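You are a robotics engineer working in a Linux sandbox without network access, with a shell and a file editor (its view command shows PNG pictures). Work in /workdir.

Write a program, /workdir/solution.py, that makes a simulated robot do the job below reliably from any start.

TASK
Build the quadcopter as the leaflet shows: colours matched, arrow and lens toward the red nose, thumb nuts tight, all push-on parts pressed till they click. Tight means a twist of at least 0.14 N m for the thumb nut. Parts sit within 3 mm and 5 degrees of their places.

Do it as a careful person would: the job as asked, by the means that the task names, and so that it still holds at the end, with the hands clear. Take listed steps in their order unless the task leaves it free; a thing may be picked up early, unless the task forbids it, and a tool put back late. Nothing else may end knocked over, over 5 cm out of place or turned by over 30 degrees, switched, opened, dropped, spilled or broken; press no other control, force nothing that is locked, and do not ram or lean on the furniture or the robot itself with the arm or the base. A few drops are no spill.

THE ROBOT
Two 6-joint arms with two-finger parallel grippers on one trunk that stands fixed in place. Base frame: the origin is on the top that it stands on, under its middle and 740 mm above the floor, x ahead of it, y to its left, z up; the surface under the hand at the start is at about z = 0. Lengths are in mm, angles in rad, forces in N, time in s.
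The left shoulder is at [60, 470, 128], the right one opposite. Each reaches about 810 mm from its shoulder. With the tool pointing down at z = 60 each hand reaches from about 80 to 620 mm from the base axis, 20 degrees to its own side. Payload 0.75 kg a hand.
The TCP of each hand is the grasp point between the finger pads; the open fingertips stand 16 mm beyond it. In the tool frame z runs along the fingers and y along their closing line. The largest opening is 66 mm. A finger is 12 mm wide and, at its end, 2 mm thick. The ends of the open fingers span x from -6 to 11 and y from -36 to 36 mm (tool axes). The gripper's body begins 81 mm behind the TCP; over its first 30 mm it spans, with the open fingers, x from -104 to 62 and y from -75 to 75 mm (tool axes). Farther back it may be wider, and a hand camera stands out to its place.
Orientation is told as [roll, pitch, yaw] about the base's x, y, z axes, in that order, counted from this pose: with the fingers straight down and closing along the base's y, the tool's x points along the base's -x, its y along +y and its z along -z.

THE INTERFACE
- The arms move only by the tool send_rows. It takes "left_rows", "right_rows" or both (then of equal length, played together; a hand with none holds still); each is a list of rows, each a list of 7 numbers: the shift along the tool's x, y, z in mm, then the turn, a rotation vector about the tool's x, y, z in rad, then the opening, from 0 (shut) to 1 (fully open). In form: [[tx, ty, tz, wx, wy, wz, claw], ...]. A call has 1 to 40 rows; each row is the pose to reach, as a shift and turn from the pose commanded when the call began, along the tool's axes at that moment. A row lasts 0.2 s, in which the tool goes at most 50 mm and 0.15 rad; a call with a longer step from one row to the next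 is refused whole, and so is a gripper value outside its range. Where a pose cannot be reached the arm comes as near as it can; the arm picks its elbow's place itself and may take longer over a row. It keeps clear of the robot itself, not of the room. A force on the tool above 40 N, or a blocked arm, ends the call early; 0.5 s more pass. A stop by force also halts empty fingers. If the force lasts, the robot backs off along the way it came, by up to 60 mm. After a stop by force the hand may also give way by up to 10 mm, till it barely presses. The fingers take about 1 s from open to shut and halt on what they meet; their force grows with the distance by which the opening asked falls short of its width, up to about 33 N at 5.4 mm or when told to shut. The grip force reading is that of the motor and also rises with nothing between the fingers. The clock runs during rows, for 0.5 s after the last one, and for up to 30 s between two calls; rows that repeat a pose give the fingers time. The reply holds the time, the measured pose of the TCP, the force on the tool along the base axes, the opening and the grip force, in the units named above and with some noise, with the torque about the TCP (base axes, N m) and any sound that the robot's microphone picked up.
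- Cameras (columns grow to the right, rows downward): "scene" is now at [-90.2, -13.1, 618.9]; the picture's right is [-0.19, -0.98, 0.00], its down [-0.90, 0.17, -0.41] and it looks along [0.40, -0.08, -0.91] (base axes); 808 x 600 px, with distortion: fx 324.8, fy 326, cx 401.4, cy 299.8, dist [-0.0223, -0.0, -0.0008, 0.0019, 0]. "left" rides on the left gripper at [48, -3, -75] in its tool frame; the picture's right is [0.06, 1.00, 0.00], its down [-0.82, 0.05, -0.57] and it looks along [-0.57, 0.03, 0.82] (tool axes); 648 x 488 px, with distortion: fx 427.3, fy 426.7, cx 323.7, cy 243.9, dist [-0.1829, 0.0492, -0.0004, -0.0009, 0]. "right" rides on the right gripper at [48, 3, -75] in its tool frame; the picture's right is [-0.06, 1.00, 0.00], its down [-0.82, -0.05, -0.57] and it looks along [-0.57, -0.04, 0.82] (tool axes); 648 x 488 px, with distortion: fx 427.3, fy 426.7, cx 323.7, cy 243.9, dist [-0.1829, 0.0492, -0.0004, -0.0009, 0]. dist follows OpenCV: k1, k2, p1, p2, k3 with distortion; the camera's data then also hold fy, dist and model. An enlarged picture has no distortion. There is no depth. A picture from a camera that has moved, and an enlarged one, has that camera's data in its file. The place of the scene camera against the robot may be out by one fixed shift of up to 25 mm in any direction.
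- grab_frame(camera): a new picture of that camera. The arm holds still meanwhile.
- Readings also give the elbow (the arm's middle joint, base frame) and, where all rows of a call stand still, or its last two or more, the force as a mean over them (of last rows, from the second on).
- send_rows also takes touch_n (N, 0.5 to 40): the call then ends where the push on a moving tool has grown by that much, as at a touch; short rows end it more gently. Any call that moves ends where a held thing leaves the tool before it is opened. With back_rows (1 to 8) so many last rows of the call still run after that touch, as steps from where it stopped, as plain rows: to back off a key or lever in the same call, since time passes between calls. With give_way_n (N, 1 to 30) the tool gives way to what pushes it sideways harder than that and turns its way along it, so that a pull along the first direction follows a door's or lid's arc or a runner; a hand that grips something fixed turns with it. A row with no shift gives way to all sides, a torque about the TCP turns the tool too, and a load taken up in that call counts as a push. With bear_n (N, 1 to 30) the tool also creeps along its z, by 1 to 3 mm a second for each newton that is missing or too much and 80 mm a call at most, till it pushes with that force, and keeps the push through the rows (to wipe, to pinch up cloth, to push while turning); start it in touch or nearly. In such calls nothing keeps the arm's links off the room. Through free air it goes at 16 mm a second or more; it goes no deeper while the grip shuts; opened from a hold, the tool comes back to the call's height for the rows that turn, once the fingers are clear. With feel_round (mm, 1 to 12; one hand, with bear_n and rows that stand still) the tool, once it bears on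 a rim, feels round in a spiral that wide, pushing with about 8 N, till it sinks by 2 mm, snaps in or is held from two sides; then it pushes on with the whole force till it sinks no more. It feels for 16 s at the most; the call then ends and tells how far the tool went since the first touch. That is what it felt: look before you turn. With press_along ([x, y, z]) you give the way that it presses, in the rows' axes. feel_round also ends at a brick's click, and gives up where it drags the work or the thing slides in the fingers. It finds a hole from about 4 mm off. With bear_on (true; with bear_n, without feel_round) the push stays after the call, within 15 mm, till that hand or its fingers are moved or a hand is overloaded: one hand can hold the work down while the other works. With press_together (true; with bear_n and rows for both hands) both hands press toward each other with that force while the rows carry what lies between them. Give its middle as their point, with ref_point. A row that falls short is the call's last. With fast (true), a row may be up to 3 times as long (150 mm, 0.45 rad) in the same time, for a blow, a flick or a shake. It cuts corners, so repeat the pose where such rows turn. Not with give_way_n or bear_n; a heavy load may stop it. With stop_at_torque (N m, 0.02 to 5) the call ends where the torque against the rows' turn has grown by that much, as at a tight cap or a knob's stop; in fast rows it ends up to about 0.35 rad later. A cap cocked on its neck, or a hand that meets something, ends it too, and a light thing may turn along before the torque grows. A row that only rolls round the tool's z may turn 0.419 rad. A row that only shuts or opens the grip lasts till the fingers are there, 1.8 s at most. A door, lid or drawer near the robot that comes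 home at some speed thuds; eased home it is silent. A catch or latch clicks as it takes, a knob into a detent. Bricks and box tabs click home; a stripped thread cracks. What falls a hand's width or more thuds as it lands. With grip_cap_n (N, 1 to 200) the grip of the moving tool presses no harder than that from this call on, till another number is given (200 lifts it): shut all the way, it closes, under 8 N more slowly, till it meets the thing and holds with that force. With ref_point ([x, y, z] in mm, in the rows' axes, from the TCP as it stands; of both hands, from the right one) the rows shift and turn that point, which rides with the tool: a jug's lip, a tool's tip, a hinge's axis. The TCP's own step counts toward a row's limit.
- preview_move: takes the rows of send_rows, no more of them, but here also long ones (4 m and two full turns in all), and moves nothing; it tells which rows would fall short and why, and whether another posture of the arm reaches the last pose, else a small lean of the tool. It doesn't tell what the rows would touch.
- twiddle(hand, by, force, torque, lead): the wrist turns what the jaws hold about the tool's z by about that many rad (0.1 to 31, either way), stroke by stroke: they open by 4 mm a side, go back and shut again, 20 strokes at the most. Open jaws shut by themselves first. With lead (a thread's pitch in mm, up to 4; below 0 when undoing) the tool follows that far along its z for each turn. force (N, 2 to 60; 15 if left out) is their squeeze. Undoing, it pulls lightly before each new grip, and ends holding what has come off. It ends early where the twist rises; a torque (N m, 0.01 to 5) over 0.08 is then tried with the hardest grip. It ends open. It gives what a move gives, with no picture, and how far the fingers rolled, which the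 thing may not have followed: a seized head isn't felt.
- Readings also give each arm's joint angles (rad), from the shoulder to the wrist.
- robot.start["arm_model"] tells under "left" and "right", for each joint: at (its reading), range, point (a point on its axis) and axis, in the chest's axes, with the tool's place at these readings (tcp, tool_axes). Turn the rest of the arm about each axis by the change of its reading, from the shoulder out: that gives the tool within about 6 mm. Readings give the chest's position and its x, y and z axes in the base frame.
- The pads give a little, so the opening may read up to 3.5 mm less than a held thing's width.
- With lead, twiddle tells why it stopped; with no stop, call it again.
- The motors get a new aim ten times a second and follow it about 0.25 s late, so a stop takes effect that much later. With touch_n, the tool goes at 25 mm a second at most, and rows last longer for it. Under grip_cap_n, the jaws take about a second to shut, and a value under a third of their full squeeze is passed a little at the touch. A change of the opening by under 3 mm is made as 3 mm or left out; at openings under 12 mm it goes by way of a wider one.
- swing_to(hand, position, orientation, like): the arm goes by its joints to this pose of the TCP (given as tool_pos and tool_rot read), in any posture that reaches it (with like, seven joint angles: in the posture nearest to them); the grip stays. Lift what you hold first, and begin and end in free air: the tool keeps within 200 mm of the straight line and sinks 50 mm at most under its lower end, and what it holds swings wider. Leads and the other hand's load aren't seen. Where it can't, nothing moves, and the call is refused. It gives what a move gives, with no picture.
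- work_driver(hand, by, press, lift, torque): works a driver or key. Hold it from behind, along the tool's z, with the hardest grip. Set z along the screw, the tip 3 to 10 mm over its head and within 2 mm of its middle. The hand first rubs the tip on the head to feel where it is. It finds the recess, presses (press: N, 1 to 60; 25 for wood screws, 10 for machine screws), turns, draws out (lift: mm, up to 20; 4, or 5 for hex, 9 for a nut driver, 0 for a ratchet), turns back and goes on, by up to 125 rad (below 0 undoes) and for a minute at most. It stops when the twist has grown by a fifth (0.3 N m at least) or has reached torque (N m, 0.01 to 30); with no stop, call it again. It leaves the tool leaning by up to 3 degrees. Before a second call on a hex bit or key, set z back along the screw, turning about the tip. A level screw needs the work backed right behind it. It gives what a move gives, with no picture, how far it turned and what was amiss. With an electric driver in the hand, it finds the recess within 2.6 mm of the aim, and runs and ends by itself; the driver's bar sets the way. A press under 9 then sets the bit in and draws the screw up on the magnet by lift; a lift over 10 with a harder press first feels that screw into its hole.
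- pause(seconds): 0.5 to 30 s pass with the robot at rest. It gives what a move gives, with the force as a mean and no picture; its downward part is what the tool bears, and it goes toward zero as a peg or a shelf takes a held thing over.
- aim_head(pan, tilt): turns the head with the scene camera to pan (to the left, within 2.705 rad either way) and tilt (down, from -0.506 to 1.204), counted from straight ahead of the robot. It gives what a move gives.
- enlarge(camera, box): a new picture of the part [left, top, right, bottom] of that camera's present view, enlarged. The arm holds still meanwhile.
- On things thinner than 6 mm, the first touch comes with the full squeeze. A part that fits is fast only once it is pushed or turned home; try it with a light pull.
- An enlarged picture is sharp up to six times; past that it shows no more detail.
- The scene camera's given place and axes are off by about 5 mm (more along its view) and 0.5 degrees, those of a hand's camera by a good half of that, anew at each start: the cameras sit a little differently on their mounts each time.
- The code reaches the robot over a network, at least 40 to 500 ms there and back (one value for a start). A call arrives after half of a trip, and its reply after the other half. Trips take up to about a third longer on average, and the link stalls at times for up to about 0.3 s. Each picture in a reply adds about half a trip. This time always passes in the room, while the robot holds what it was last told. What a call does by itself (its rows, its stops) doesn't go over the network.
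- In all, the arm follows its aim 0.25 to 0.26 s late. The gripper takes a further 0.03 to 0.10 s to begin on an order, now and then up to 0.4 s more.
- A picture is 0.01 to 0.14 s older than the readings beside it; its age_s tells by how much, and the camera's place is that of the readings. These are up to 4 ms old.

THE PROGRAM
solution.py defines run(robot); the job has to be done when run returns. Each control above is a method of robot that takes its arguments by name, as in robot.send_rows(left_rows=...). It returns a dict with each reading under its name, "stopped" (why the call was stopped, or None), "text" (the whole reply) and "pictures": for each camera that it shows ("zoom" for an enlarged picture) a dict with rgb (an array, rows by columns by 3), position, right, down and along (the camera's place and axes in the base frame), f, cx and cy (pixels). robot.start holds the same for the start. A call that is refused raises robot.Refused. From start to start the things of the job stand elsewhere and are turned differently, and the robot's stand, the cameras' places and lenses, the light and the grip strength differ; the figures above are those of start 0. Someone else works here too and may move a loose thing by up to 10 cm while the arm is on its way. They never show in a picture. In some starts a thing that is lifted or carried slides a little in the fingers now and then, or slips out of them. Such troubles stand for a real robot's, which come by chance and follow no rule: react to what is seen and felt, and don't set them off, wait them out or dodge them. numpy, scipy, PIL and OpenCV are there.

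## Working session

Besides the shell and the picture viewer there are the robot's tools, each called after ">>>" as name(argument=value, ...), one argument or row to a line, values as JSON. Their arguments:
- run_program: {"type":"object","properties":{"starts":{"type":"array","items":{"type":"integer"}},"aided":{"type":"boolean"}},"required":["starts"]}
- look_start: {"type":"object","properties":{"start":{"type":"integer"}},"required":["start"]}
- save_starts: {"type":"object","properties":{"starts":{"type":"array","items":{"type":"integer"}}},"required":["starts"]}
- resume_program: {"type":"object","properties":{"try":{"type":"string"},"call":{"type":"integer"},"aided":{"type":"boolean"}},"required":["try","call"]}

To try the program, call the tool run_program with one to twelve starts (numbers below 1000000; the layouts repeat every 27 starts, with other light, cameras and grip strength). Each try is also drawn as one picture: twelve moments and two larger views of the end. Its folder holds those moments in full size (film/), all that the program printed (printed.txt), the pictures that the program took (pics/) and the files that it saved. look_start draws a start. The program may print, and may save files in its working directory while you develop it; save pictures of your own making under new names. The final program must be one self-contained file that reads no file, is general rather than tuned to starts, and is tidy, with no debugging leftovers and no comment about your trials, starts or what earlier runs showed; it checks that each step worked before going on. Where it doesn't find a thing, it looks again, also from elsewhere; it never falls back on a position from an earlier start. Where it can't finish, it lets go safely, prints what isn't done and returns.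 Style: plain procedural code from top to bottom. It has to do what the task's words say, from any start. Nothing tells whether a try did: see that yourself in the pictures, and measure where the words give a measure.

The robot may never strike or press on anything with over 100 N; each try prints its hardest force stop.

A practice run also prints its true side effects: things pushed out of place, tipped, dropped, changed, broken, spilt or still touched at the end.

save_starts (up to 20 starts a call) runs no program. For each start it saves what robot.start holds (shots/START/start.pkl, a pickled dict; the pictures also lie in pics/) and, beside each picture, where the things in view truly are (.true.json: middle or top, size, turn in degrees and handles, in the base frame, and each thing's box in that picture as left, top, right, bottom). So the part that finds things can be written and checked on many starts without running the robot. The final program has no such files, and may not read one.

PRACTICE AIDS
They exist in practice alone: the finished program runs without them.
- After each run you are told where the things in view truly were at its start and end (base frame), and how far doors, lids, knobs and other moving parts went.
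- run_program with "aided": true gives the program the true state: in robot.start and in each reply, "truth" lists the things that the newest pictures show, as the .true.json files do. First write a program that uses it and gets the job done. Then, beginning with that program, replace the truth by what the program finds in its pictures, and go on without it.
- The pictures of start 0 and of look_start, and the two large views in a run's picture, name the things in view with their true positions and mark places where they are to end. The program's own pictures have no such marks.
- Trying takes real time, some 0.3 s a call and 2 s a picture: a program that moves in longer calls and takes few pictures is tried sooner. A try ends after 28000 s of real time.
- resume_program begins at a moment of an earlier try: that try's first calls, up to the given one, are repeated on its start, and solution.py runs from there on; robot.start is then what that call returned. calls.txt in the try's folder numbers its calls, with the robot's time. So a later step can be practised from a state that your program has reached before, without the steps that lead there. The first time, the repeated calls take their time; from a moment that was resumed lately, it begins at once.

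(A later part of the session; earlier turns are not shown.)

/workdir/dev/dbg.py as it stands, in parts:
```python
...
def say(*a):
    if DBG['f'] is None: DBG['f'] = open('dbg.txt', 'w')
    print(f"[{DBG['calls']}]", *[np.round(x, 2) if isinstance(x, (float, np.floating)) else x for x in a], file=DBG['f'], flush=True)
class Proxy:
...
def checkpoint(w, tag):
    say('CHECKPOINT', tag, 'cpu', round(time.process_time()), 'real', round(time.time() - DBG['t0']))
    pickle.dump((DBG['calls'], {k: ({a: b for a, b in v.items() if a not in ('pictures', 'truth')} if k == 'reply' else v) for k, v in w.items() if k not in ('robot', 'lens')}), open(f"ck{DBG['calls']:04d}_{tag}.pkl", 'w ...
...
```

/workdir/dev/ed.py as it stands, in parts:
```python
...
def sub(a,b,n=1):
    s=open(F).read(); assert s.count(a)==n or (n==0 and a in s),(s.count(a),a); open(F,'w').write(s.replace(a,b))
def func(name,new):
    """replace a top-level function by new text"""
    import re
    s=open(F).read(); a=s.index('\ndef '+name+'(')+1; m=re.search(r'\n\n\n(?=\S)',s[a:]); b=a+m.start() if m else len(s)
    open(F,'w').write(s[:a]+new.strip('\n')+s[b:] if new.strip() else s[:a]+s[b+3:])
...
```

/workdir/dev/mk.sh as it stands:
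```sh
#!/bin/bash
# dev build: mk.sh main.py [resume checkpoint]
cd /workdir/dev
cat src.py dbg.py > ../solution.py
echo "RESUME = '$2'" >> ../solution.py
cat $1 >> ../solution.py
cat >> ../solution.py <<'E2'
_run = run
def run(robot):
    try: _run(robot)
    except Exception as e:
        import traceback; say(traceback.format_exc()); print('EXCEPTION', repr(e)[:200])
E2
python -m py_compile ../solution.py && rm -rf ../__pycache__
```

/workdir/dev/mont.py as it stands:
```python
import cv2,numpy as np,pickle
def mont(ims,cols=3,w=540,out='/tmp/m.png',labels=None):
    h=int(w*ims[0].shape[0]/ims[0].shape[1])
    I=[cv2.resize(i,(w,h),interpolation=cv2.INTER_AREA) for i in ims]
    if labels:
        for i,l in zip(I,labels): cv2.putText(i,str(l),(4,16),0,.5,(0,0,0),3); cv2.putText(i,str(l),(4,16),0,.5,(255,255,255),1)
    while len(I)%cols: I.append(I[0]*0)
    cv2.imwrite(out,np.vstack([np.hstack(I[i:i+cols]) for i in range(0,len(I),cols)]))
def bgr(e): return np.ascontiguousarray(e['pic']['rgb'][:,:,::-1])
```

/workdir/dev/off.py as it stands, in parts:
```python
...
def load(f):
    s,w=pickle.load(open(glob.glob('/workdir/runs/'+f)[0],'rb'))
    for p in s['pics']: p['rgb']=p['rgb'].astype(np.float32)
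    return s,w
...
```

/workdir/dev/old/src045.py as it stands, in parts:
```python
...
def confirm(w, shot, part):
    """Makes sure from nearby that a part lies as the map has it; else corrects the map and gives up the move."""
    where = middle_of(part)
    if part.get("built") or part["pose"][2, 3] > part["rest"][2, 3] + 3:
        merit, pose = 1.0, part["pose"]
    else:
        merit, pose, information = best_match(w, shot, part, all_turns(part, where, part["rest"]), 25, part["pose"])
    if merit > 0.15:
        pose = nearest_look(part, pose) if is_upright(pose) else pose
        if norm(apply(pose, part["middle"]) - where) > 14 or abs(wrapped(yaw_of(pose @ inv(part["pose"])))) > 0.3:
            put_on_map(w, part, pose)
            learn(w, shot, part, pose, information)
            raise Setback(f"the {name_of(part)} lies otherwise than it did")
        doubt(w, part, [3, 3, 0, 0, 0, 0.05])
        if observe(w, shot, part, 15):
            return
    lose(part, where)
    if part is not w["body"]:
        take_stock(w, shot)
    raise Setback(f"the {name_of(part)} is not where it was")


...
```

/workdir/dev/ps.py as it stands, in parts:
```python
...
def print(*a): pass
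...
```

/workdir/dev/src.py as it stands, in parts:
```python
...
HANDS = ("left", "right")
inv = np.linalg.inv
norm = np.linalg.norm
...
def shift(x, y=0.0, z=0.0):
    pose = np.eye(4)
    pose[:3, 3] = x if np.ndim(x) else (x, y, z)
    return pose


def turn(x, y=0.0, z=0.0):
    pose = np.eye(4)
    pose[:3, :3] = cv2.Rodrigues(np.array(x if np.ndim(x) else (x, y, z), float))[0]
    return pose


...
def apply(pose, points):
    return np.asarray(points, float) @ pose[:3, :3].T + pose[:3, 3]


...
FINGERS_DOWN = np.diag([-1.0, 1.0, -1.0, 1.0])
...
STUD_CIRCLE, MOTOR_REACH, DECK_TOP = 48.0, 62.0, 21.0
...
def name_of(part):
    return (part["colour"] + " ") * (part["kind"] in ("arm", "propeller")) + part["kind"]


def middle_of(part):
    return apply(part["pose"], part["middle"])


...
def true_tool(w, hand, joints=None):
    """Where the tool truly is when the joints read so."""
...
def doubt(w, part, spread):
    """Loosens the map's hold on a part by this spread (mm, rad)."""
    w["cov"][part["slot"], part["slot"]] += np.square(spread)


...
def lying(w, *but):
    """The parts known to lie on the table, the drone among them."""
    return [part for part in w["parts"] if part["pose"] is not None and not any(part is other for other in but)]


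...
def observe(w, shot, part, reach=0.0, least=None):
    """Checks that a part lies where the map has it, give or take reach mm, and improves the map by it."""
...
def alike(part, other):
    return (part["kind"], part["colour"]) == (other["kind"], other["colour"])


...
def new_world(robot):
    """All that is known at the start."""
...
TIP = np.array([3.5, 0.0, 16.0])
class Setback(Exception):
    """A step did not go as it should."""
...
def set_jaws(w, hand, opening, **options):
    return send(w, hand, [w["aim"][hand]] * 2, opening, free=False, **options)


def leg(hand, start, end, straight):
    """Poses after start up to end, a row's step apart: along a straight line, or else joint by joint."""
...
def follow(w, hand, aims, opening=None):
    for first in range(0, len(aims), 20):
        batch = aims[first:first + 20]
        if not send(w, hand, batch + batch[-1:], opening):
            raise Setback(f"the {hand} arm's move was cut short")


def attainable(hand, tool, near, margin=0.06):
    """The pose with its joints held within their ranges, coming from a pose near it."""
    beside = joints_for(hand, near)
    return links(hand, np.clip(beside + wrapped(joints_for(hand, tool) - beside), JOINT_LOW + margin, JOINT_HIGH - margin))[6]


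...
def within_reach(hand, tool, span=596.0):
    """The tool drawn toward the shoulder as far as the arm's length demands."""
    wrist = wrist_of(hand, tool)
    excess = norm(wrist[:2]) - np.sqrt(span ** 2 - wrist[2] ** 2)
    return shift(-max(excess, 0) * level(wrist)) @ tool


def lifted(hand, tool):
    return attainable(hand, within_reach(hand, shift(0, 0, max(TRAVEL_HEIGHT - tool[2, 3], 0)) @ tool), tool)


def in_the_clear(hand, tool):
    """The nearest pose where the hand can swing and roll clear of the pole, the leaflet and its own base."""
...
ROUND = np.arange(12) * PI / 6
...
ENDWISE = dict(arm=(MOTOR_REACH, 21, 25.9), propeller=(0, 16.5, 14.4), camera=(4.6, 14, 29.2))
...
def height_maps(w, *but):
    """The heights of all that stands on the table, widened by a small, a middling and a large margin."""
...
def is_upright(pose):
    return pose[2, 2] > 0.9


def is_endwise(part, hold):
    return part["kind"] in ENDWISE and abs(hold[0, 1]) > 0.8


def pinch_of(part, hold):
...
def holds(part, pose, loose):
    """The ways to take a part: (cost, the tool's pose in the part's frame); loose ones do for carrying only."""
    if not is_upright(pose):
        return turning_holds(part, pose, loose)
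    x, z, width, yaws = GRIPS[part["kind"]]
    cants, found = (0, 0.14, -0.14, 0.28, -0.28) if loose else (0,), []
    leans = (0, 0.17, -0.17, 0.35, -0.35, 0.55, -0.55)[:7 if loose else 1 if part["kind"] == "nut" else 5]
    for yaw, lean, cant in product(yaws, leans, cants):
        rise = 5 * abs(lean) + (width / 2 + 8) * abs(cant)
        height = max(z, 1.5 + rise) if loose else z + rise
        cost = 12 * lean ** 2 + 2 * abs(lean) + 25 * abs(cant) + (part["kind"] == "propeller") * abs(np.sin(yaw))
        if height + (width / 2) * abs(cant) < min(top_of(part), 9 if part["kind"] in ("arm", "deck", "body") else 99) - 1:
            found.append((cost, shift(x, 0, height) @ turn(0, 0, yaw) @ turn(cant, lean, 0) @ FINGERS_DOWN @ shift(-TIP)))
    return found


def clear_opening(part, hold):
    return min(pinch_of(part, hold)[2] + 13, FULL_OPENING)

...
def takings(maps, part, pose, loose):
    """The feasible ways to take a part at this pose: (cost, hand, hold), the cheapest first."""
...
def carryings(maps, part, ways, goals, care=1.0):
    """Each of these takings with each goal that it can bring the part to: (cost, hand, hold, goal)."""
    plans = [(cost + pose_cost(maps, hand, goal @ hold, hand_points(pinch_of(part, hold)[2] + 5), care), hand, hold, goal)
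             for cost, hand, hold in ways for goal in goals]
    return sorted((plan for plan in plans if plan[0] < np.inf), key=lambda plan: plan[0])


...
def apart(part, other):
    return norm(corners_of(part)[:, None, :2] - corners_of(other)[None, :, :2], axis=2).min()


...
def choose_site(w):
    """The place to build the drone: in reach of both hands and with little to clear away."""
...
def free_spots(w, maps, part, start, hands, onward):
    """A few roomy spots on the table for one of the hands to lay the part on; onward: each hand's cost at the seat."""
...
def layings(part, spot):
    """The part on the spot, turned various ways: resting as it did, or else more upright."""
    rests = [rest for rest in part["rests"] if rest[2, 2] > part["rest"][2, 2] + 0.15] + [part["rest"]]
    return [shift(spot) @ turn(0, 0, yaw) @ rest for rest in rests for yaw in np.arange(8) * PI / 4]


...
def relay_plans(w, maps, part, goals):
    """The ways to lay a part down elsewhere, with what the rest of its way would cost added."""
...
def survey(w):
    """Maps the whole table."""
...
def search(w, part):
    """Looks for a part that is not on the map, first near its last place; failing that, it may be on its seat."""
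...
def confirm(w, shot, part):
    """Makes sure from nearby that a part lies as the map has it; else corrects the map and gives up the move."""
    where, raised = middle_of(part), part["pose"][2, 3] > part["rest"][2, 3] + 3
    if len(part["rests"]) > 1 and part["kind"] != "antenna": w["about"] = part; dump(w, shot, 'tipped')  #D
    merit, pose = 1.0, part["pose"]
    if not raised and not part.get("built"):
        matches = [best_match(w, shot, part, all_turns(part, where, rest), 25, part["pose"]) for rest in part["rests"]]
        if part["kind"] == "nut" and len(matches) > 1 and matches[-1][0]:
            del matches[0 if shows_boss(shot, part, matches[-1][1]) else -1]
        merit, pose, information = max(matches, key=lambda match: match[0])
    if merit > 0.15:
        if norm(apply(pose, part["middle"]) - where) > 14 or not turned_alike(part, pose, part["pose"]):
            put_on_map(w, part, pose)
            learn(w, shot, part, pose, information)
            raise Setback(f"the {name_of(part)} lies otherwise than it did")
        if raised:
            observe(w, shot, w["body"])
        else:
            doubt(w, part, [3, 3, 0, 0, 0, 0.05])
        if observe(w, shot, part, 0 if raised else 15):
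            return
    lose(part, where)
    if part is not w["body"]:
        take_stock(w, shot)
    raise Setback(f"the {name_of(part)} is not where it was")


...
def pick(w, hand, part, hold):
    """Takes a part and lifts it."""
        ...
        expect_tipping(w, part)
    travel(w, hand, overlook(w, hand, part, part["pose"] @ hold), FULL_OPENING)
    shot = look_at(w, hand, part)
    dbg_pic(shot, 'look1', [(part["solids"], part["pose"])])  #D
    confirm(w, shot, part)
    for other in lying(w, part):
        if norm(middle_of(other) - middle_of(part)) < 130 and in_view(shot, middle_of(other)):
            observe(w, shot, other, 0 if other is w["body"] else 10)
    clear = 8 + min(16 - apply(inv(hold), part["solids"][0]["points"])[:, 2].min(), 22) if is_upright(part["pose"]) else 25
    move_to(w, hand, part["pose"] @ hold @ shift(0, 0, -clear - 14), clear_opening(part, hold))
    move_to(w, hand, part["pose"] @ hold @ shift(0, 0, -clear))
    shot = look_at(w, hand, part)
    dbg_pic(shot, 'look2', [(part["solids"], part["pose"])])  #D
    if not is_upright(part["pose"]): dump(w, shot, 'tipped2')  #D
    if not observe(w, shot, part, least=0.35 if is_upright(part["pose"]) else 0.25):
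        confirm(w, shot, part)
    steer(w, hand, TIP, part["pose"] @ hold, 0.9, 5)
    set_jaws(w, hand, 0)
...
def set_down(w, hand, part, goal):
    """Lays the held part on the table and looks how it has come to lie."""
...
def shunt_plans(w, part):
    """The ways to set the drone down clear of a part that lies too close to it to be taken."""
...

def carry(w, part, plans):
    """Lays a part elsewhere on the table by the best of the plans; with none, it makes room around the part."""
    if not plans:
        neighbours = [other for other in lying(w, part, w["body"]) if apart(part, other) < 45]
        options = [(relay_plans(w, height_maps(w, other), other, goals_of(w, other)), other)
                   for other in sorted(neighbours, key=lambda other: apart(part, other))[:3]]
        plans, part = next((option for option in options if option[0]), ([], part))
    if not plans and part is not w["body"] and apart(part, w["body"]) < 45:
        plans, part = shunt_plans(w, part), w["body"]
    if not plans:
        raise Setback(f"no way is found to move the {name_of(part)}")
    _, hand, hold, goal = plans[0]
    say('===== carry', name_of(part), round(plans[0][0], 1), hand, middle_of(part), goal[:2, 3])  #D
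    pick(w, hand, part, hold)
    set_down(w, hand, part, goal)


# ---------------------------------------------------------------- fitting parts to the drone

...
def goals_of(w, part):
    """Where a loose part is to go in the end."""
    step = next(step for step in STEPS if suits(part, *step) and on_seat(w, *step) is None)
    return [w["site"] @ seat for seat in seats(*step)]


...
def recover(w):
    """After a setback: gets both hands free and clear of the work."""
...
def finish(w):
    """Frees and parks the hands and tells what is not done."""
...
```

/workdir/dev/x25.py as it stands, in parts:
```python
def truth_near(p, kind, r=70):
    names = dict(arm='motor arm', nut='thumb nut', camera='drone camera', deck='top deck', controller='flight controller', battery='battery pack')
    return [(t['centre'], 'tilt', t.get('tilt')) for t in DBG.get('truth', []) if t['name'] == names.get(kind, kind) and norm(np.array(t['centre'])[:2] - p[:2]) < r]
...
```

View /tmp/m.png

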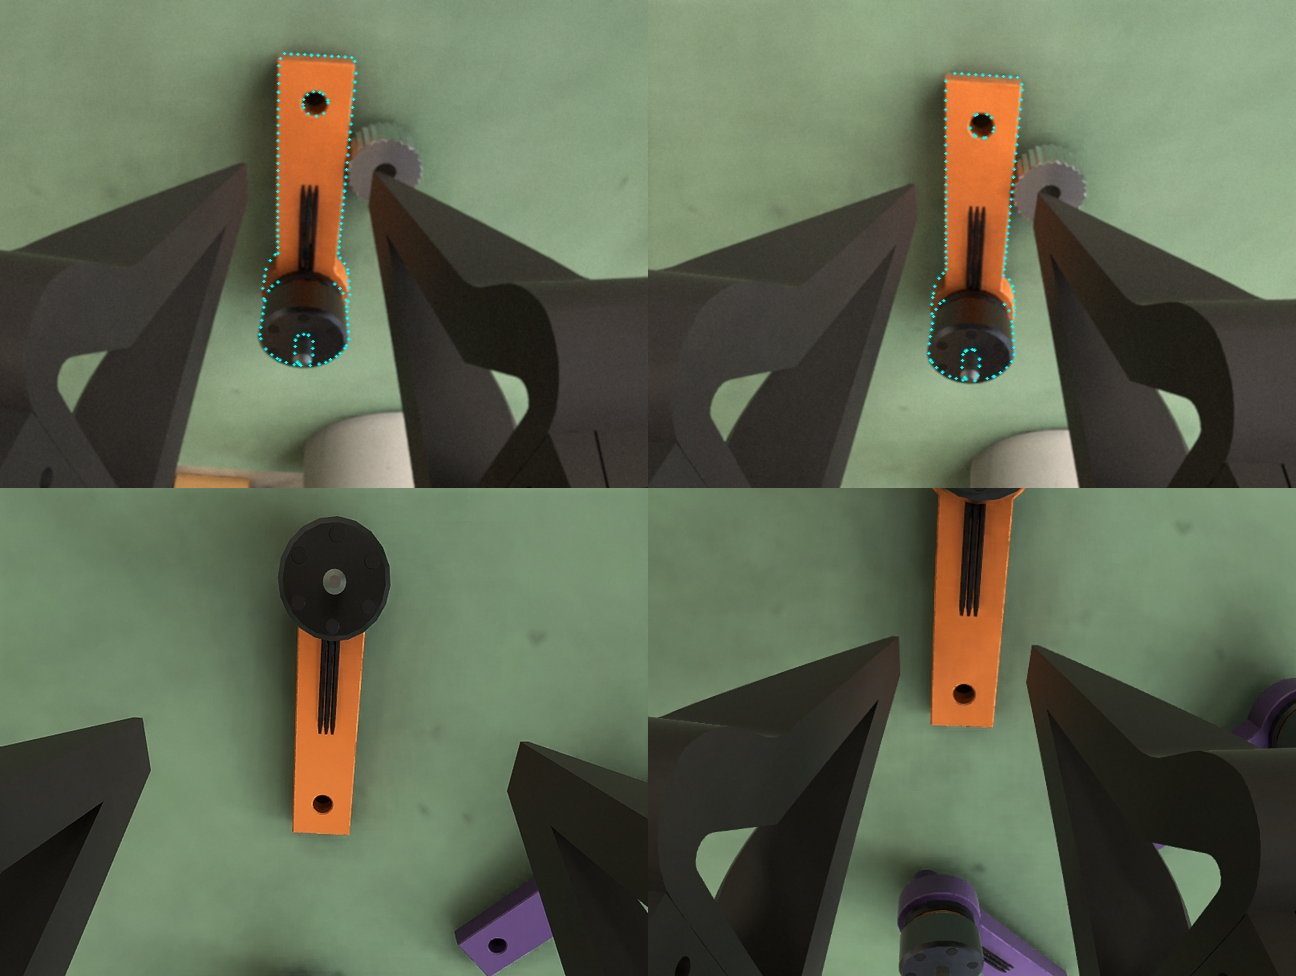

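```bash
cd /workdir/dev; cp src.py old/src057.py; cat > /tmp/p.py <<'E'
from ed import *
sub('''def is_endwise(part, hold):
    return part["kind"] in ENDWISE and abs(hold[0, 1]) > 0.8
''','''def is_endwise(part, hold):
    """Whether the hold pinches the part by its ends or, an arm, by its motor."""
    return part["kind"] in ENDWISE and (abs(hold[0, 1]) > 0.8 or apply(hold, TIP)[0] > MOTOR_REACH - 15)
''')
sub('''            found.append((cost, shift(x, 0, height) @ turn(0, 0, yaw) @ turn(cant, lean, 0) @ FINGERS_DOWN @ shift(-TIP)))
    return found
''','''            found.append((cost, shift(x, 0, height) @ turn(0, 0, yaw) @ turn(cant, lean, 0) @ FINGERS_DOWN @ shift(-TIP)))
    for yaw, lean in product(ROUND, leans[:5]) if loose and part["kind"] == "arm" else []:
        hold = shift(MOTOR_REACH, 0, 17) @ turn(0, 0, yaw) @ turn(0, lean, 0) @ FINGERS_DOWN @ shift(-TIP)
        found.append((8 + 6 * abs(lean), hold))
    return found
''')
sub('''    clear = 8 + min(16 - apply(inv(hold), part["solids"][0]["points"])[:, 2].min(), 22) if is_upright(part["pose"]) else 25
''','''    plain = is_upright(part["pose"]) and not is_endwise(part, hold)
    clear = 8 + min(16 - apply(inv(hold), part["solids"][0]["points"])[:, 2].min(), 22) if plain else 25
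''')
sub('''    where, raised = middle_of(part), part["pose"][2, 3] > part["rest"][2, 3] + 3
''','''    where = middle_of(part)
    raised = where[2] > apply(part["rest"], part["middle"])[2] + 2.5
''')
sub('''        if raised:
            observe(w, shot, w["body"])
        else:
            doubt(w, part, [3, 3, 0, 0, 0, 0.05])
        if observe(w, shot, part, 0 if raised else 15):
            return
''','''        if not raised:
            doubt(w, part, [3, 3, 0, 0, 0, 0.05])
        elif w["body"]["pose"] is not None:
            observe(w, shot, w["body"])
        if observe(w, shot, part, 0 if raised else 15):
            return
        doubt(w, part, [3, 3, 8, 0.12, 0.12, 0.05])
        if not raised and part is not w["body"] and observe(w, shot, part, 15, least=0.55):
            raise Setback(f"the {name_of(part)} leans on something")
''')
func('carry','''def carry(w, part, plans):
    """Lays a part elsewhere on the table by the best of the plans; with none, it makes room around the part."""
    if not plans:
        neighbours = [other for other in lying(w, part, w["body"]) if apart(part, other) < 45]
        neighbours.sort(key=lambda other: apart(part, other) - 50 * bool(takings(height_maps(w, part, other), part, part["pose"], True)))
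        options = [([plan for plan in relay_plans(w, height_maps(w, other), other, goals_of(w, other))
                     if norm(apply(plan[3], other["middle"]) - middle_of(part)) > part["radius"] + other["radius"] + 45], other)
                   for other in neighbours[:3]]
        plans, part = next((option for option in options if option[0]), ([], part))
    if not plans and part is not w["body"] and apart(part, w["body"]) < 45:
        plans, part = shunt_plans(w, part), w["body"]
    if not plans:
        raise Setback(f"no way is found to move the {name_of(part)}")
    _, hand, hold, goal = plans[0]
    say('===== carry', name_of(part), round(plans[0][0], 1), hand, middle_of(part), goal[:2, 3], 'pinch x', apply(hold, TIP)[0])  #D
    pick(w, hand, part, hold)
    set_down(w, hand, part, goal)
''')
E
python /tmp/p.py; cat ed.py; python ed.py confirm | head -50
```

```text
F='/workdir/dev/src.py'
def sub(a,b,n=1):
    s=open(F).read(); assert s.count(a)==n or (n==0 and a in s),(s.count(a),a); open(F,'w').write(s.replace(a,b))
def func(name,new):
    """replace a top-level function by new text"""
    import re
    s=open(F).read(); a=s.index('\ndef '+name+'(')+1; m=re.search(r'\n\n\n(?=\S)',s[a:]); b=a+m.start() if m else len(s)
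    open(F,'w').write(s[:a]+new.strip('\n')+s[b:] if new.strip() else s[:a]+s[b+3:])
def show(*names):
    import re
    s=open(F).read()
    for name in names:
        a=s.index('\ndef '+name+'(')+1; m=re.search(r'\n\n\n(?=\S)',s[a:]); print(s[a:a+m.start()] if m else s[a:]); print()
if __name__=='__main__':
    import sys; show(*sys.argv[1:])
def confirm(w, shot, part):
    """Makes sure from nearby that a part lies as the map has it; else corrects the map and gives up the move."""
    where, raised = middle_of(part), part["pose"][2, 3] > part["rest"][2, 3] + 3
    if len(part["rests"]) > 1 and part["kind"] != "antenna": w["about"] = part; dump(w, shot, 'tipped')  #D
    merit, pose = 1.0, part["pose"]
    if not raised and not part.get("built"):
        matches = [best_match(w, shot, part, all_turns(part, where, rest), 25, part["pose"]) for rest in part["rests"]]
        if part["kind"] == "nut" and len(matches) > 1 and matches[-1][0]:
            del matches[0 if shows_boss(shot, part, matches[-1][1]) else -1]
        merit, pose, information = max(matches, key=lambda match: match[0])
    if merit > 0.15:
        if norm(apply(pose, part["middle"]) - where) > 14 or not turned_alike(part, pose, part["pose"]):
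            put_on_map(w, part, pose)
            learn(w, shot, part, pose, information)
            raise Setback(f"the {name_of(part)} lies otherwise than it did")
        if raised:
            observe(w, shot, w["body"])
        else:
            doubt(w, part, [3, 3, 0, 0, 0, 0.05])
        if observe(w, shot, part, 0 if raised else 15):
            return
    lose(part, where)
    if part is not w["body"]:
        take_stock(w, shot)
    raise Setback(f"the {name_of(part)} is not where it was")
Traceback (most recent call last):
  File "/tmp/p.py", line 1, in <module>
    from ed import *
ModuleNotFoundError: No module named 'ed'
```

```bash
cd /workdir/dev; PYTHONPATH=. python /tmp/p.py; cat > x26.py <<'E'
def run(robot):
    robot = Proxy(robot); w = new_world(robot); survey(w); w['site'] = choose_site(w)
    rng = np.random.default_rng(int(abs(robot.start['left_tool_pos'][0] * 10)))
    for kind in ('arm',) * 8:
        part = None
        try:
            cands = [(takings(height_maps(w, p), p, p['pose'], True), p) for p in w['parts'] if p['kind'] == kind and p['pose'] is not None and is_upright(p['pose'])]
            cands = [c for c in cands if c[0]]
            if not cands: say('##### NONE', kind); continue
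            ways, part = min(cands, key=lambda c: c[0][0][0] + rng.uniform(0, 3))
            if rng.uniform() < 0.25:
                maps = height_maps(w, part)
                ways = [way for way in ways if is_endwise(part, way[2])]
                spots = free_spots(w, maps, part, part['pose'][:3, 3], HANDS, dict.fromkeys(HANDS, 0))
                plans = carryings(maps, part, ways[:10], [g for s in spots[1:] for g in layings(part, s)])
                say('##### MOTOR', len(plans))
                carry(w, part, plans)
                say('##### MOTOR done', middle_of(part), truth_near(middle_of(part), kind, 30))
                continue
            ways = takings(height_maps(w, part), part, part['pose'], False) or ways
            _, hand, hold = min(ways, key=lambda way: way[0] + rng.uniform(0, 4))
            pick(w, hand, part, hold)
            tool = true_tool(w, hand); high = rng.uniform() < 0.45
            if high:
                up = lifted(hand, w['aim'][hand]); follow(w, hand, leg(hand, w['aim'][hand], up, True))
                to = in_the_clear(hand, shift(*rng.uniform(-60, 60, 2)) @ up)
                w['held'][hand] = None
                follow(w, hand, leg(hand, w['aim'][hand], attainable(hand, within_reach(hand, to), up), False), w['reply'][hand + '_opening'] + 8); w['held'][hand] = part
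            set_jaws(w, hand, w['reply'][hand + '_opening'] + 8)
            where = apply(true_tool(w, hand) @ part['grip'], part['middle'])
            say('##### DROPPED', name_of(part), where, 'lean', np.degrees(np.arccos(-hold[2, 2])))
            checkpoint(w, 'setback')
        except (Setback, robot.Refused) as e:
            say('SETBACK in drop', e)
        if part is None: continue
        shaken, setbacks, carried = True, 0, 0
        while setbacks <= 8:
            try:
                if shaken: recover(w); shaken = False
                for p in w['parts']:
                    if p['pose'] is None and (not p['sought'] or alike(p, part)): search(w, p)
                tipped = [p for p in w['parts'] if p['kind'] == kind and p['pose'] is not None and not is_upright(p['pose'])]
                p = tipped[0] if tipped else part
                say('##### FOUND', name_of(p), 'down', -p['pose'][2, :3], middle_of(p), truth_near(middle_of(p), kind, 30))
                if carried and not tipped or carried > 4: break
                carry(w, p, relay_plans(w, height_maps(w, p), p, goals_of(w, p))); carried += 1
            except (Setback, robot.Refused, np.linalg.LinAlgError) as e:
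                say('SETBACK', e); checkpoint(w, 'setback'); shaken = True; setbacks += 1
                if 'not to be seen' in str(e): setbacks += 3
        say('##### END', name_of(part), 'setbacks', setbacks, 'carried', carried, 'FAIL' if setbacks > 8 or carried > 4 else '')
        if setbacks > 8:
            try: recover(w)
            except Setback: pass
            for p in w['parts']: p['sought'] = True
            break
    finish(w)
E
./mk.sh x26.py; cat > /tmp/t.py <<'E'
from off import *
for run,ck in (('057_start14','ck0402*'),('057_start3','ck0049*')):
    f=sorted(glob.glob(f'/workdir/runs/{run}/ck*setback.pkl')); f=f[f.index(glob.glob(f'/workdir/runs/{run}/{ck}')[0])+1]
    _,w=pickle.load(open(f,'rb'))
    for p in w['parts']:
        if p['kind']=='arm' and p['pose'] is not None:
            t=time.time(); pl=relay_plans(w,height_maps(w,p),p,goals_of(w,p))
            print(run,name_of(p),middle_of(p),len(pl),[(round(x[0],1),round(apply(x[2],TIP)[0])) for x in pl[:3]],round(time.time()-t,1))
E
PYTHONPATH=. python /tmp/t.py
```

```text
Traceback (most recent call last):
  File "/tmp/t.py", line 1, in <module>
    from off import *
  File "/workdir/dev/off.py", line 3, in <module>
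    exec(open('/workdir/dev/src.py').read()+open('/workdir/dev/dbg.py').read())
    ~~~~^^^^^^^^^^^^^^^^^^^^^^^^^^^^^^^^^^^^^^^^^^^^^^^^^^^^^^^^^^^^^^^^^^^^^^^
  File "<string>", line 9, in <module>
ModuleNotFoundError: No module named 'cv2'
```

```bash
cd /workdir/dev; cp /tmp/t.py t70.py; python t70.py; grep -c 'leans on something' src.py
```

```text
057_start14 orange arm [241.27 197.47  18.94] 40 [(np.float64(8.0), 62), (np.float64(8.0), 62), (np.float64(8.0), 62)] 0.3
057_start14 orange arm [209.5  217.91  18.92] 40 [(np.float64(8.0), 62), (np.float64(8.0), 62), (np.float64(8.0), 62)] 0.3
057_start14 purple arm [272.48 378.05  18.92] 40 [(np.float64(0.0), 18), (np.float64(0.0), 18), (np.float64(0.0), 18)] 0.3
057_start14 purple arm [170.66 341.91  18.81] 40 [(np.float64(2.3), 18), (np.float64(2.3), 18), (np.float64(2.3), 18)] 0.3
057_start3 orange arm [204.72 178.54  18.83] 39 [(np.float64(0.0), 18), (np.float64(0.0), 18), (np.float64(0.0), 18)] 0.3
057_start3 orange arm [292.48 204.62  18.89] 40 [(np.float64(8.7), 62), (np.float64(8.7), 62), (np.float64(8.7), 62)] 0.2
057_start3 purple arm [328.26 369.26  19.02] 40 [(np.float64(40.0), 18), (np.float64(40.0), 18), (np.float64(40.0), 18)] 0.3
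057_start3 purple arm [293.66 235.46  13.13] 0 [] 0.1
1
```

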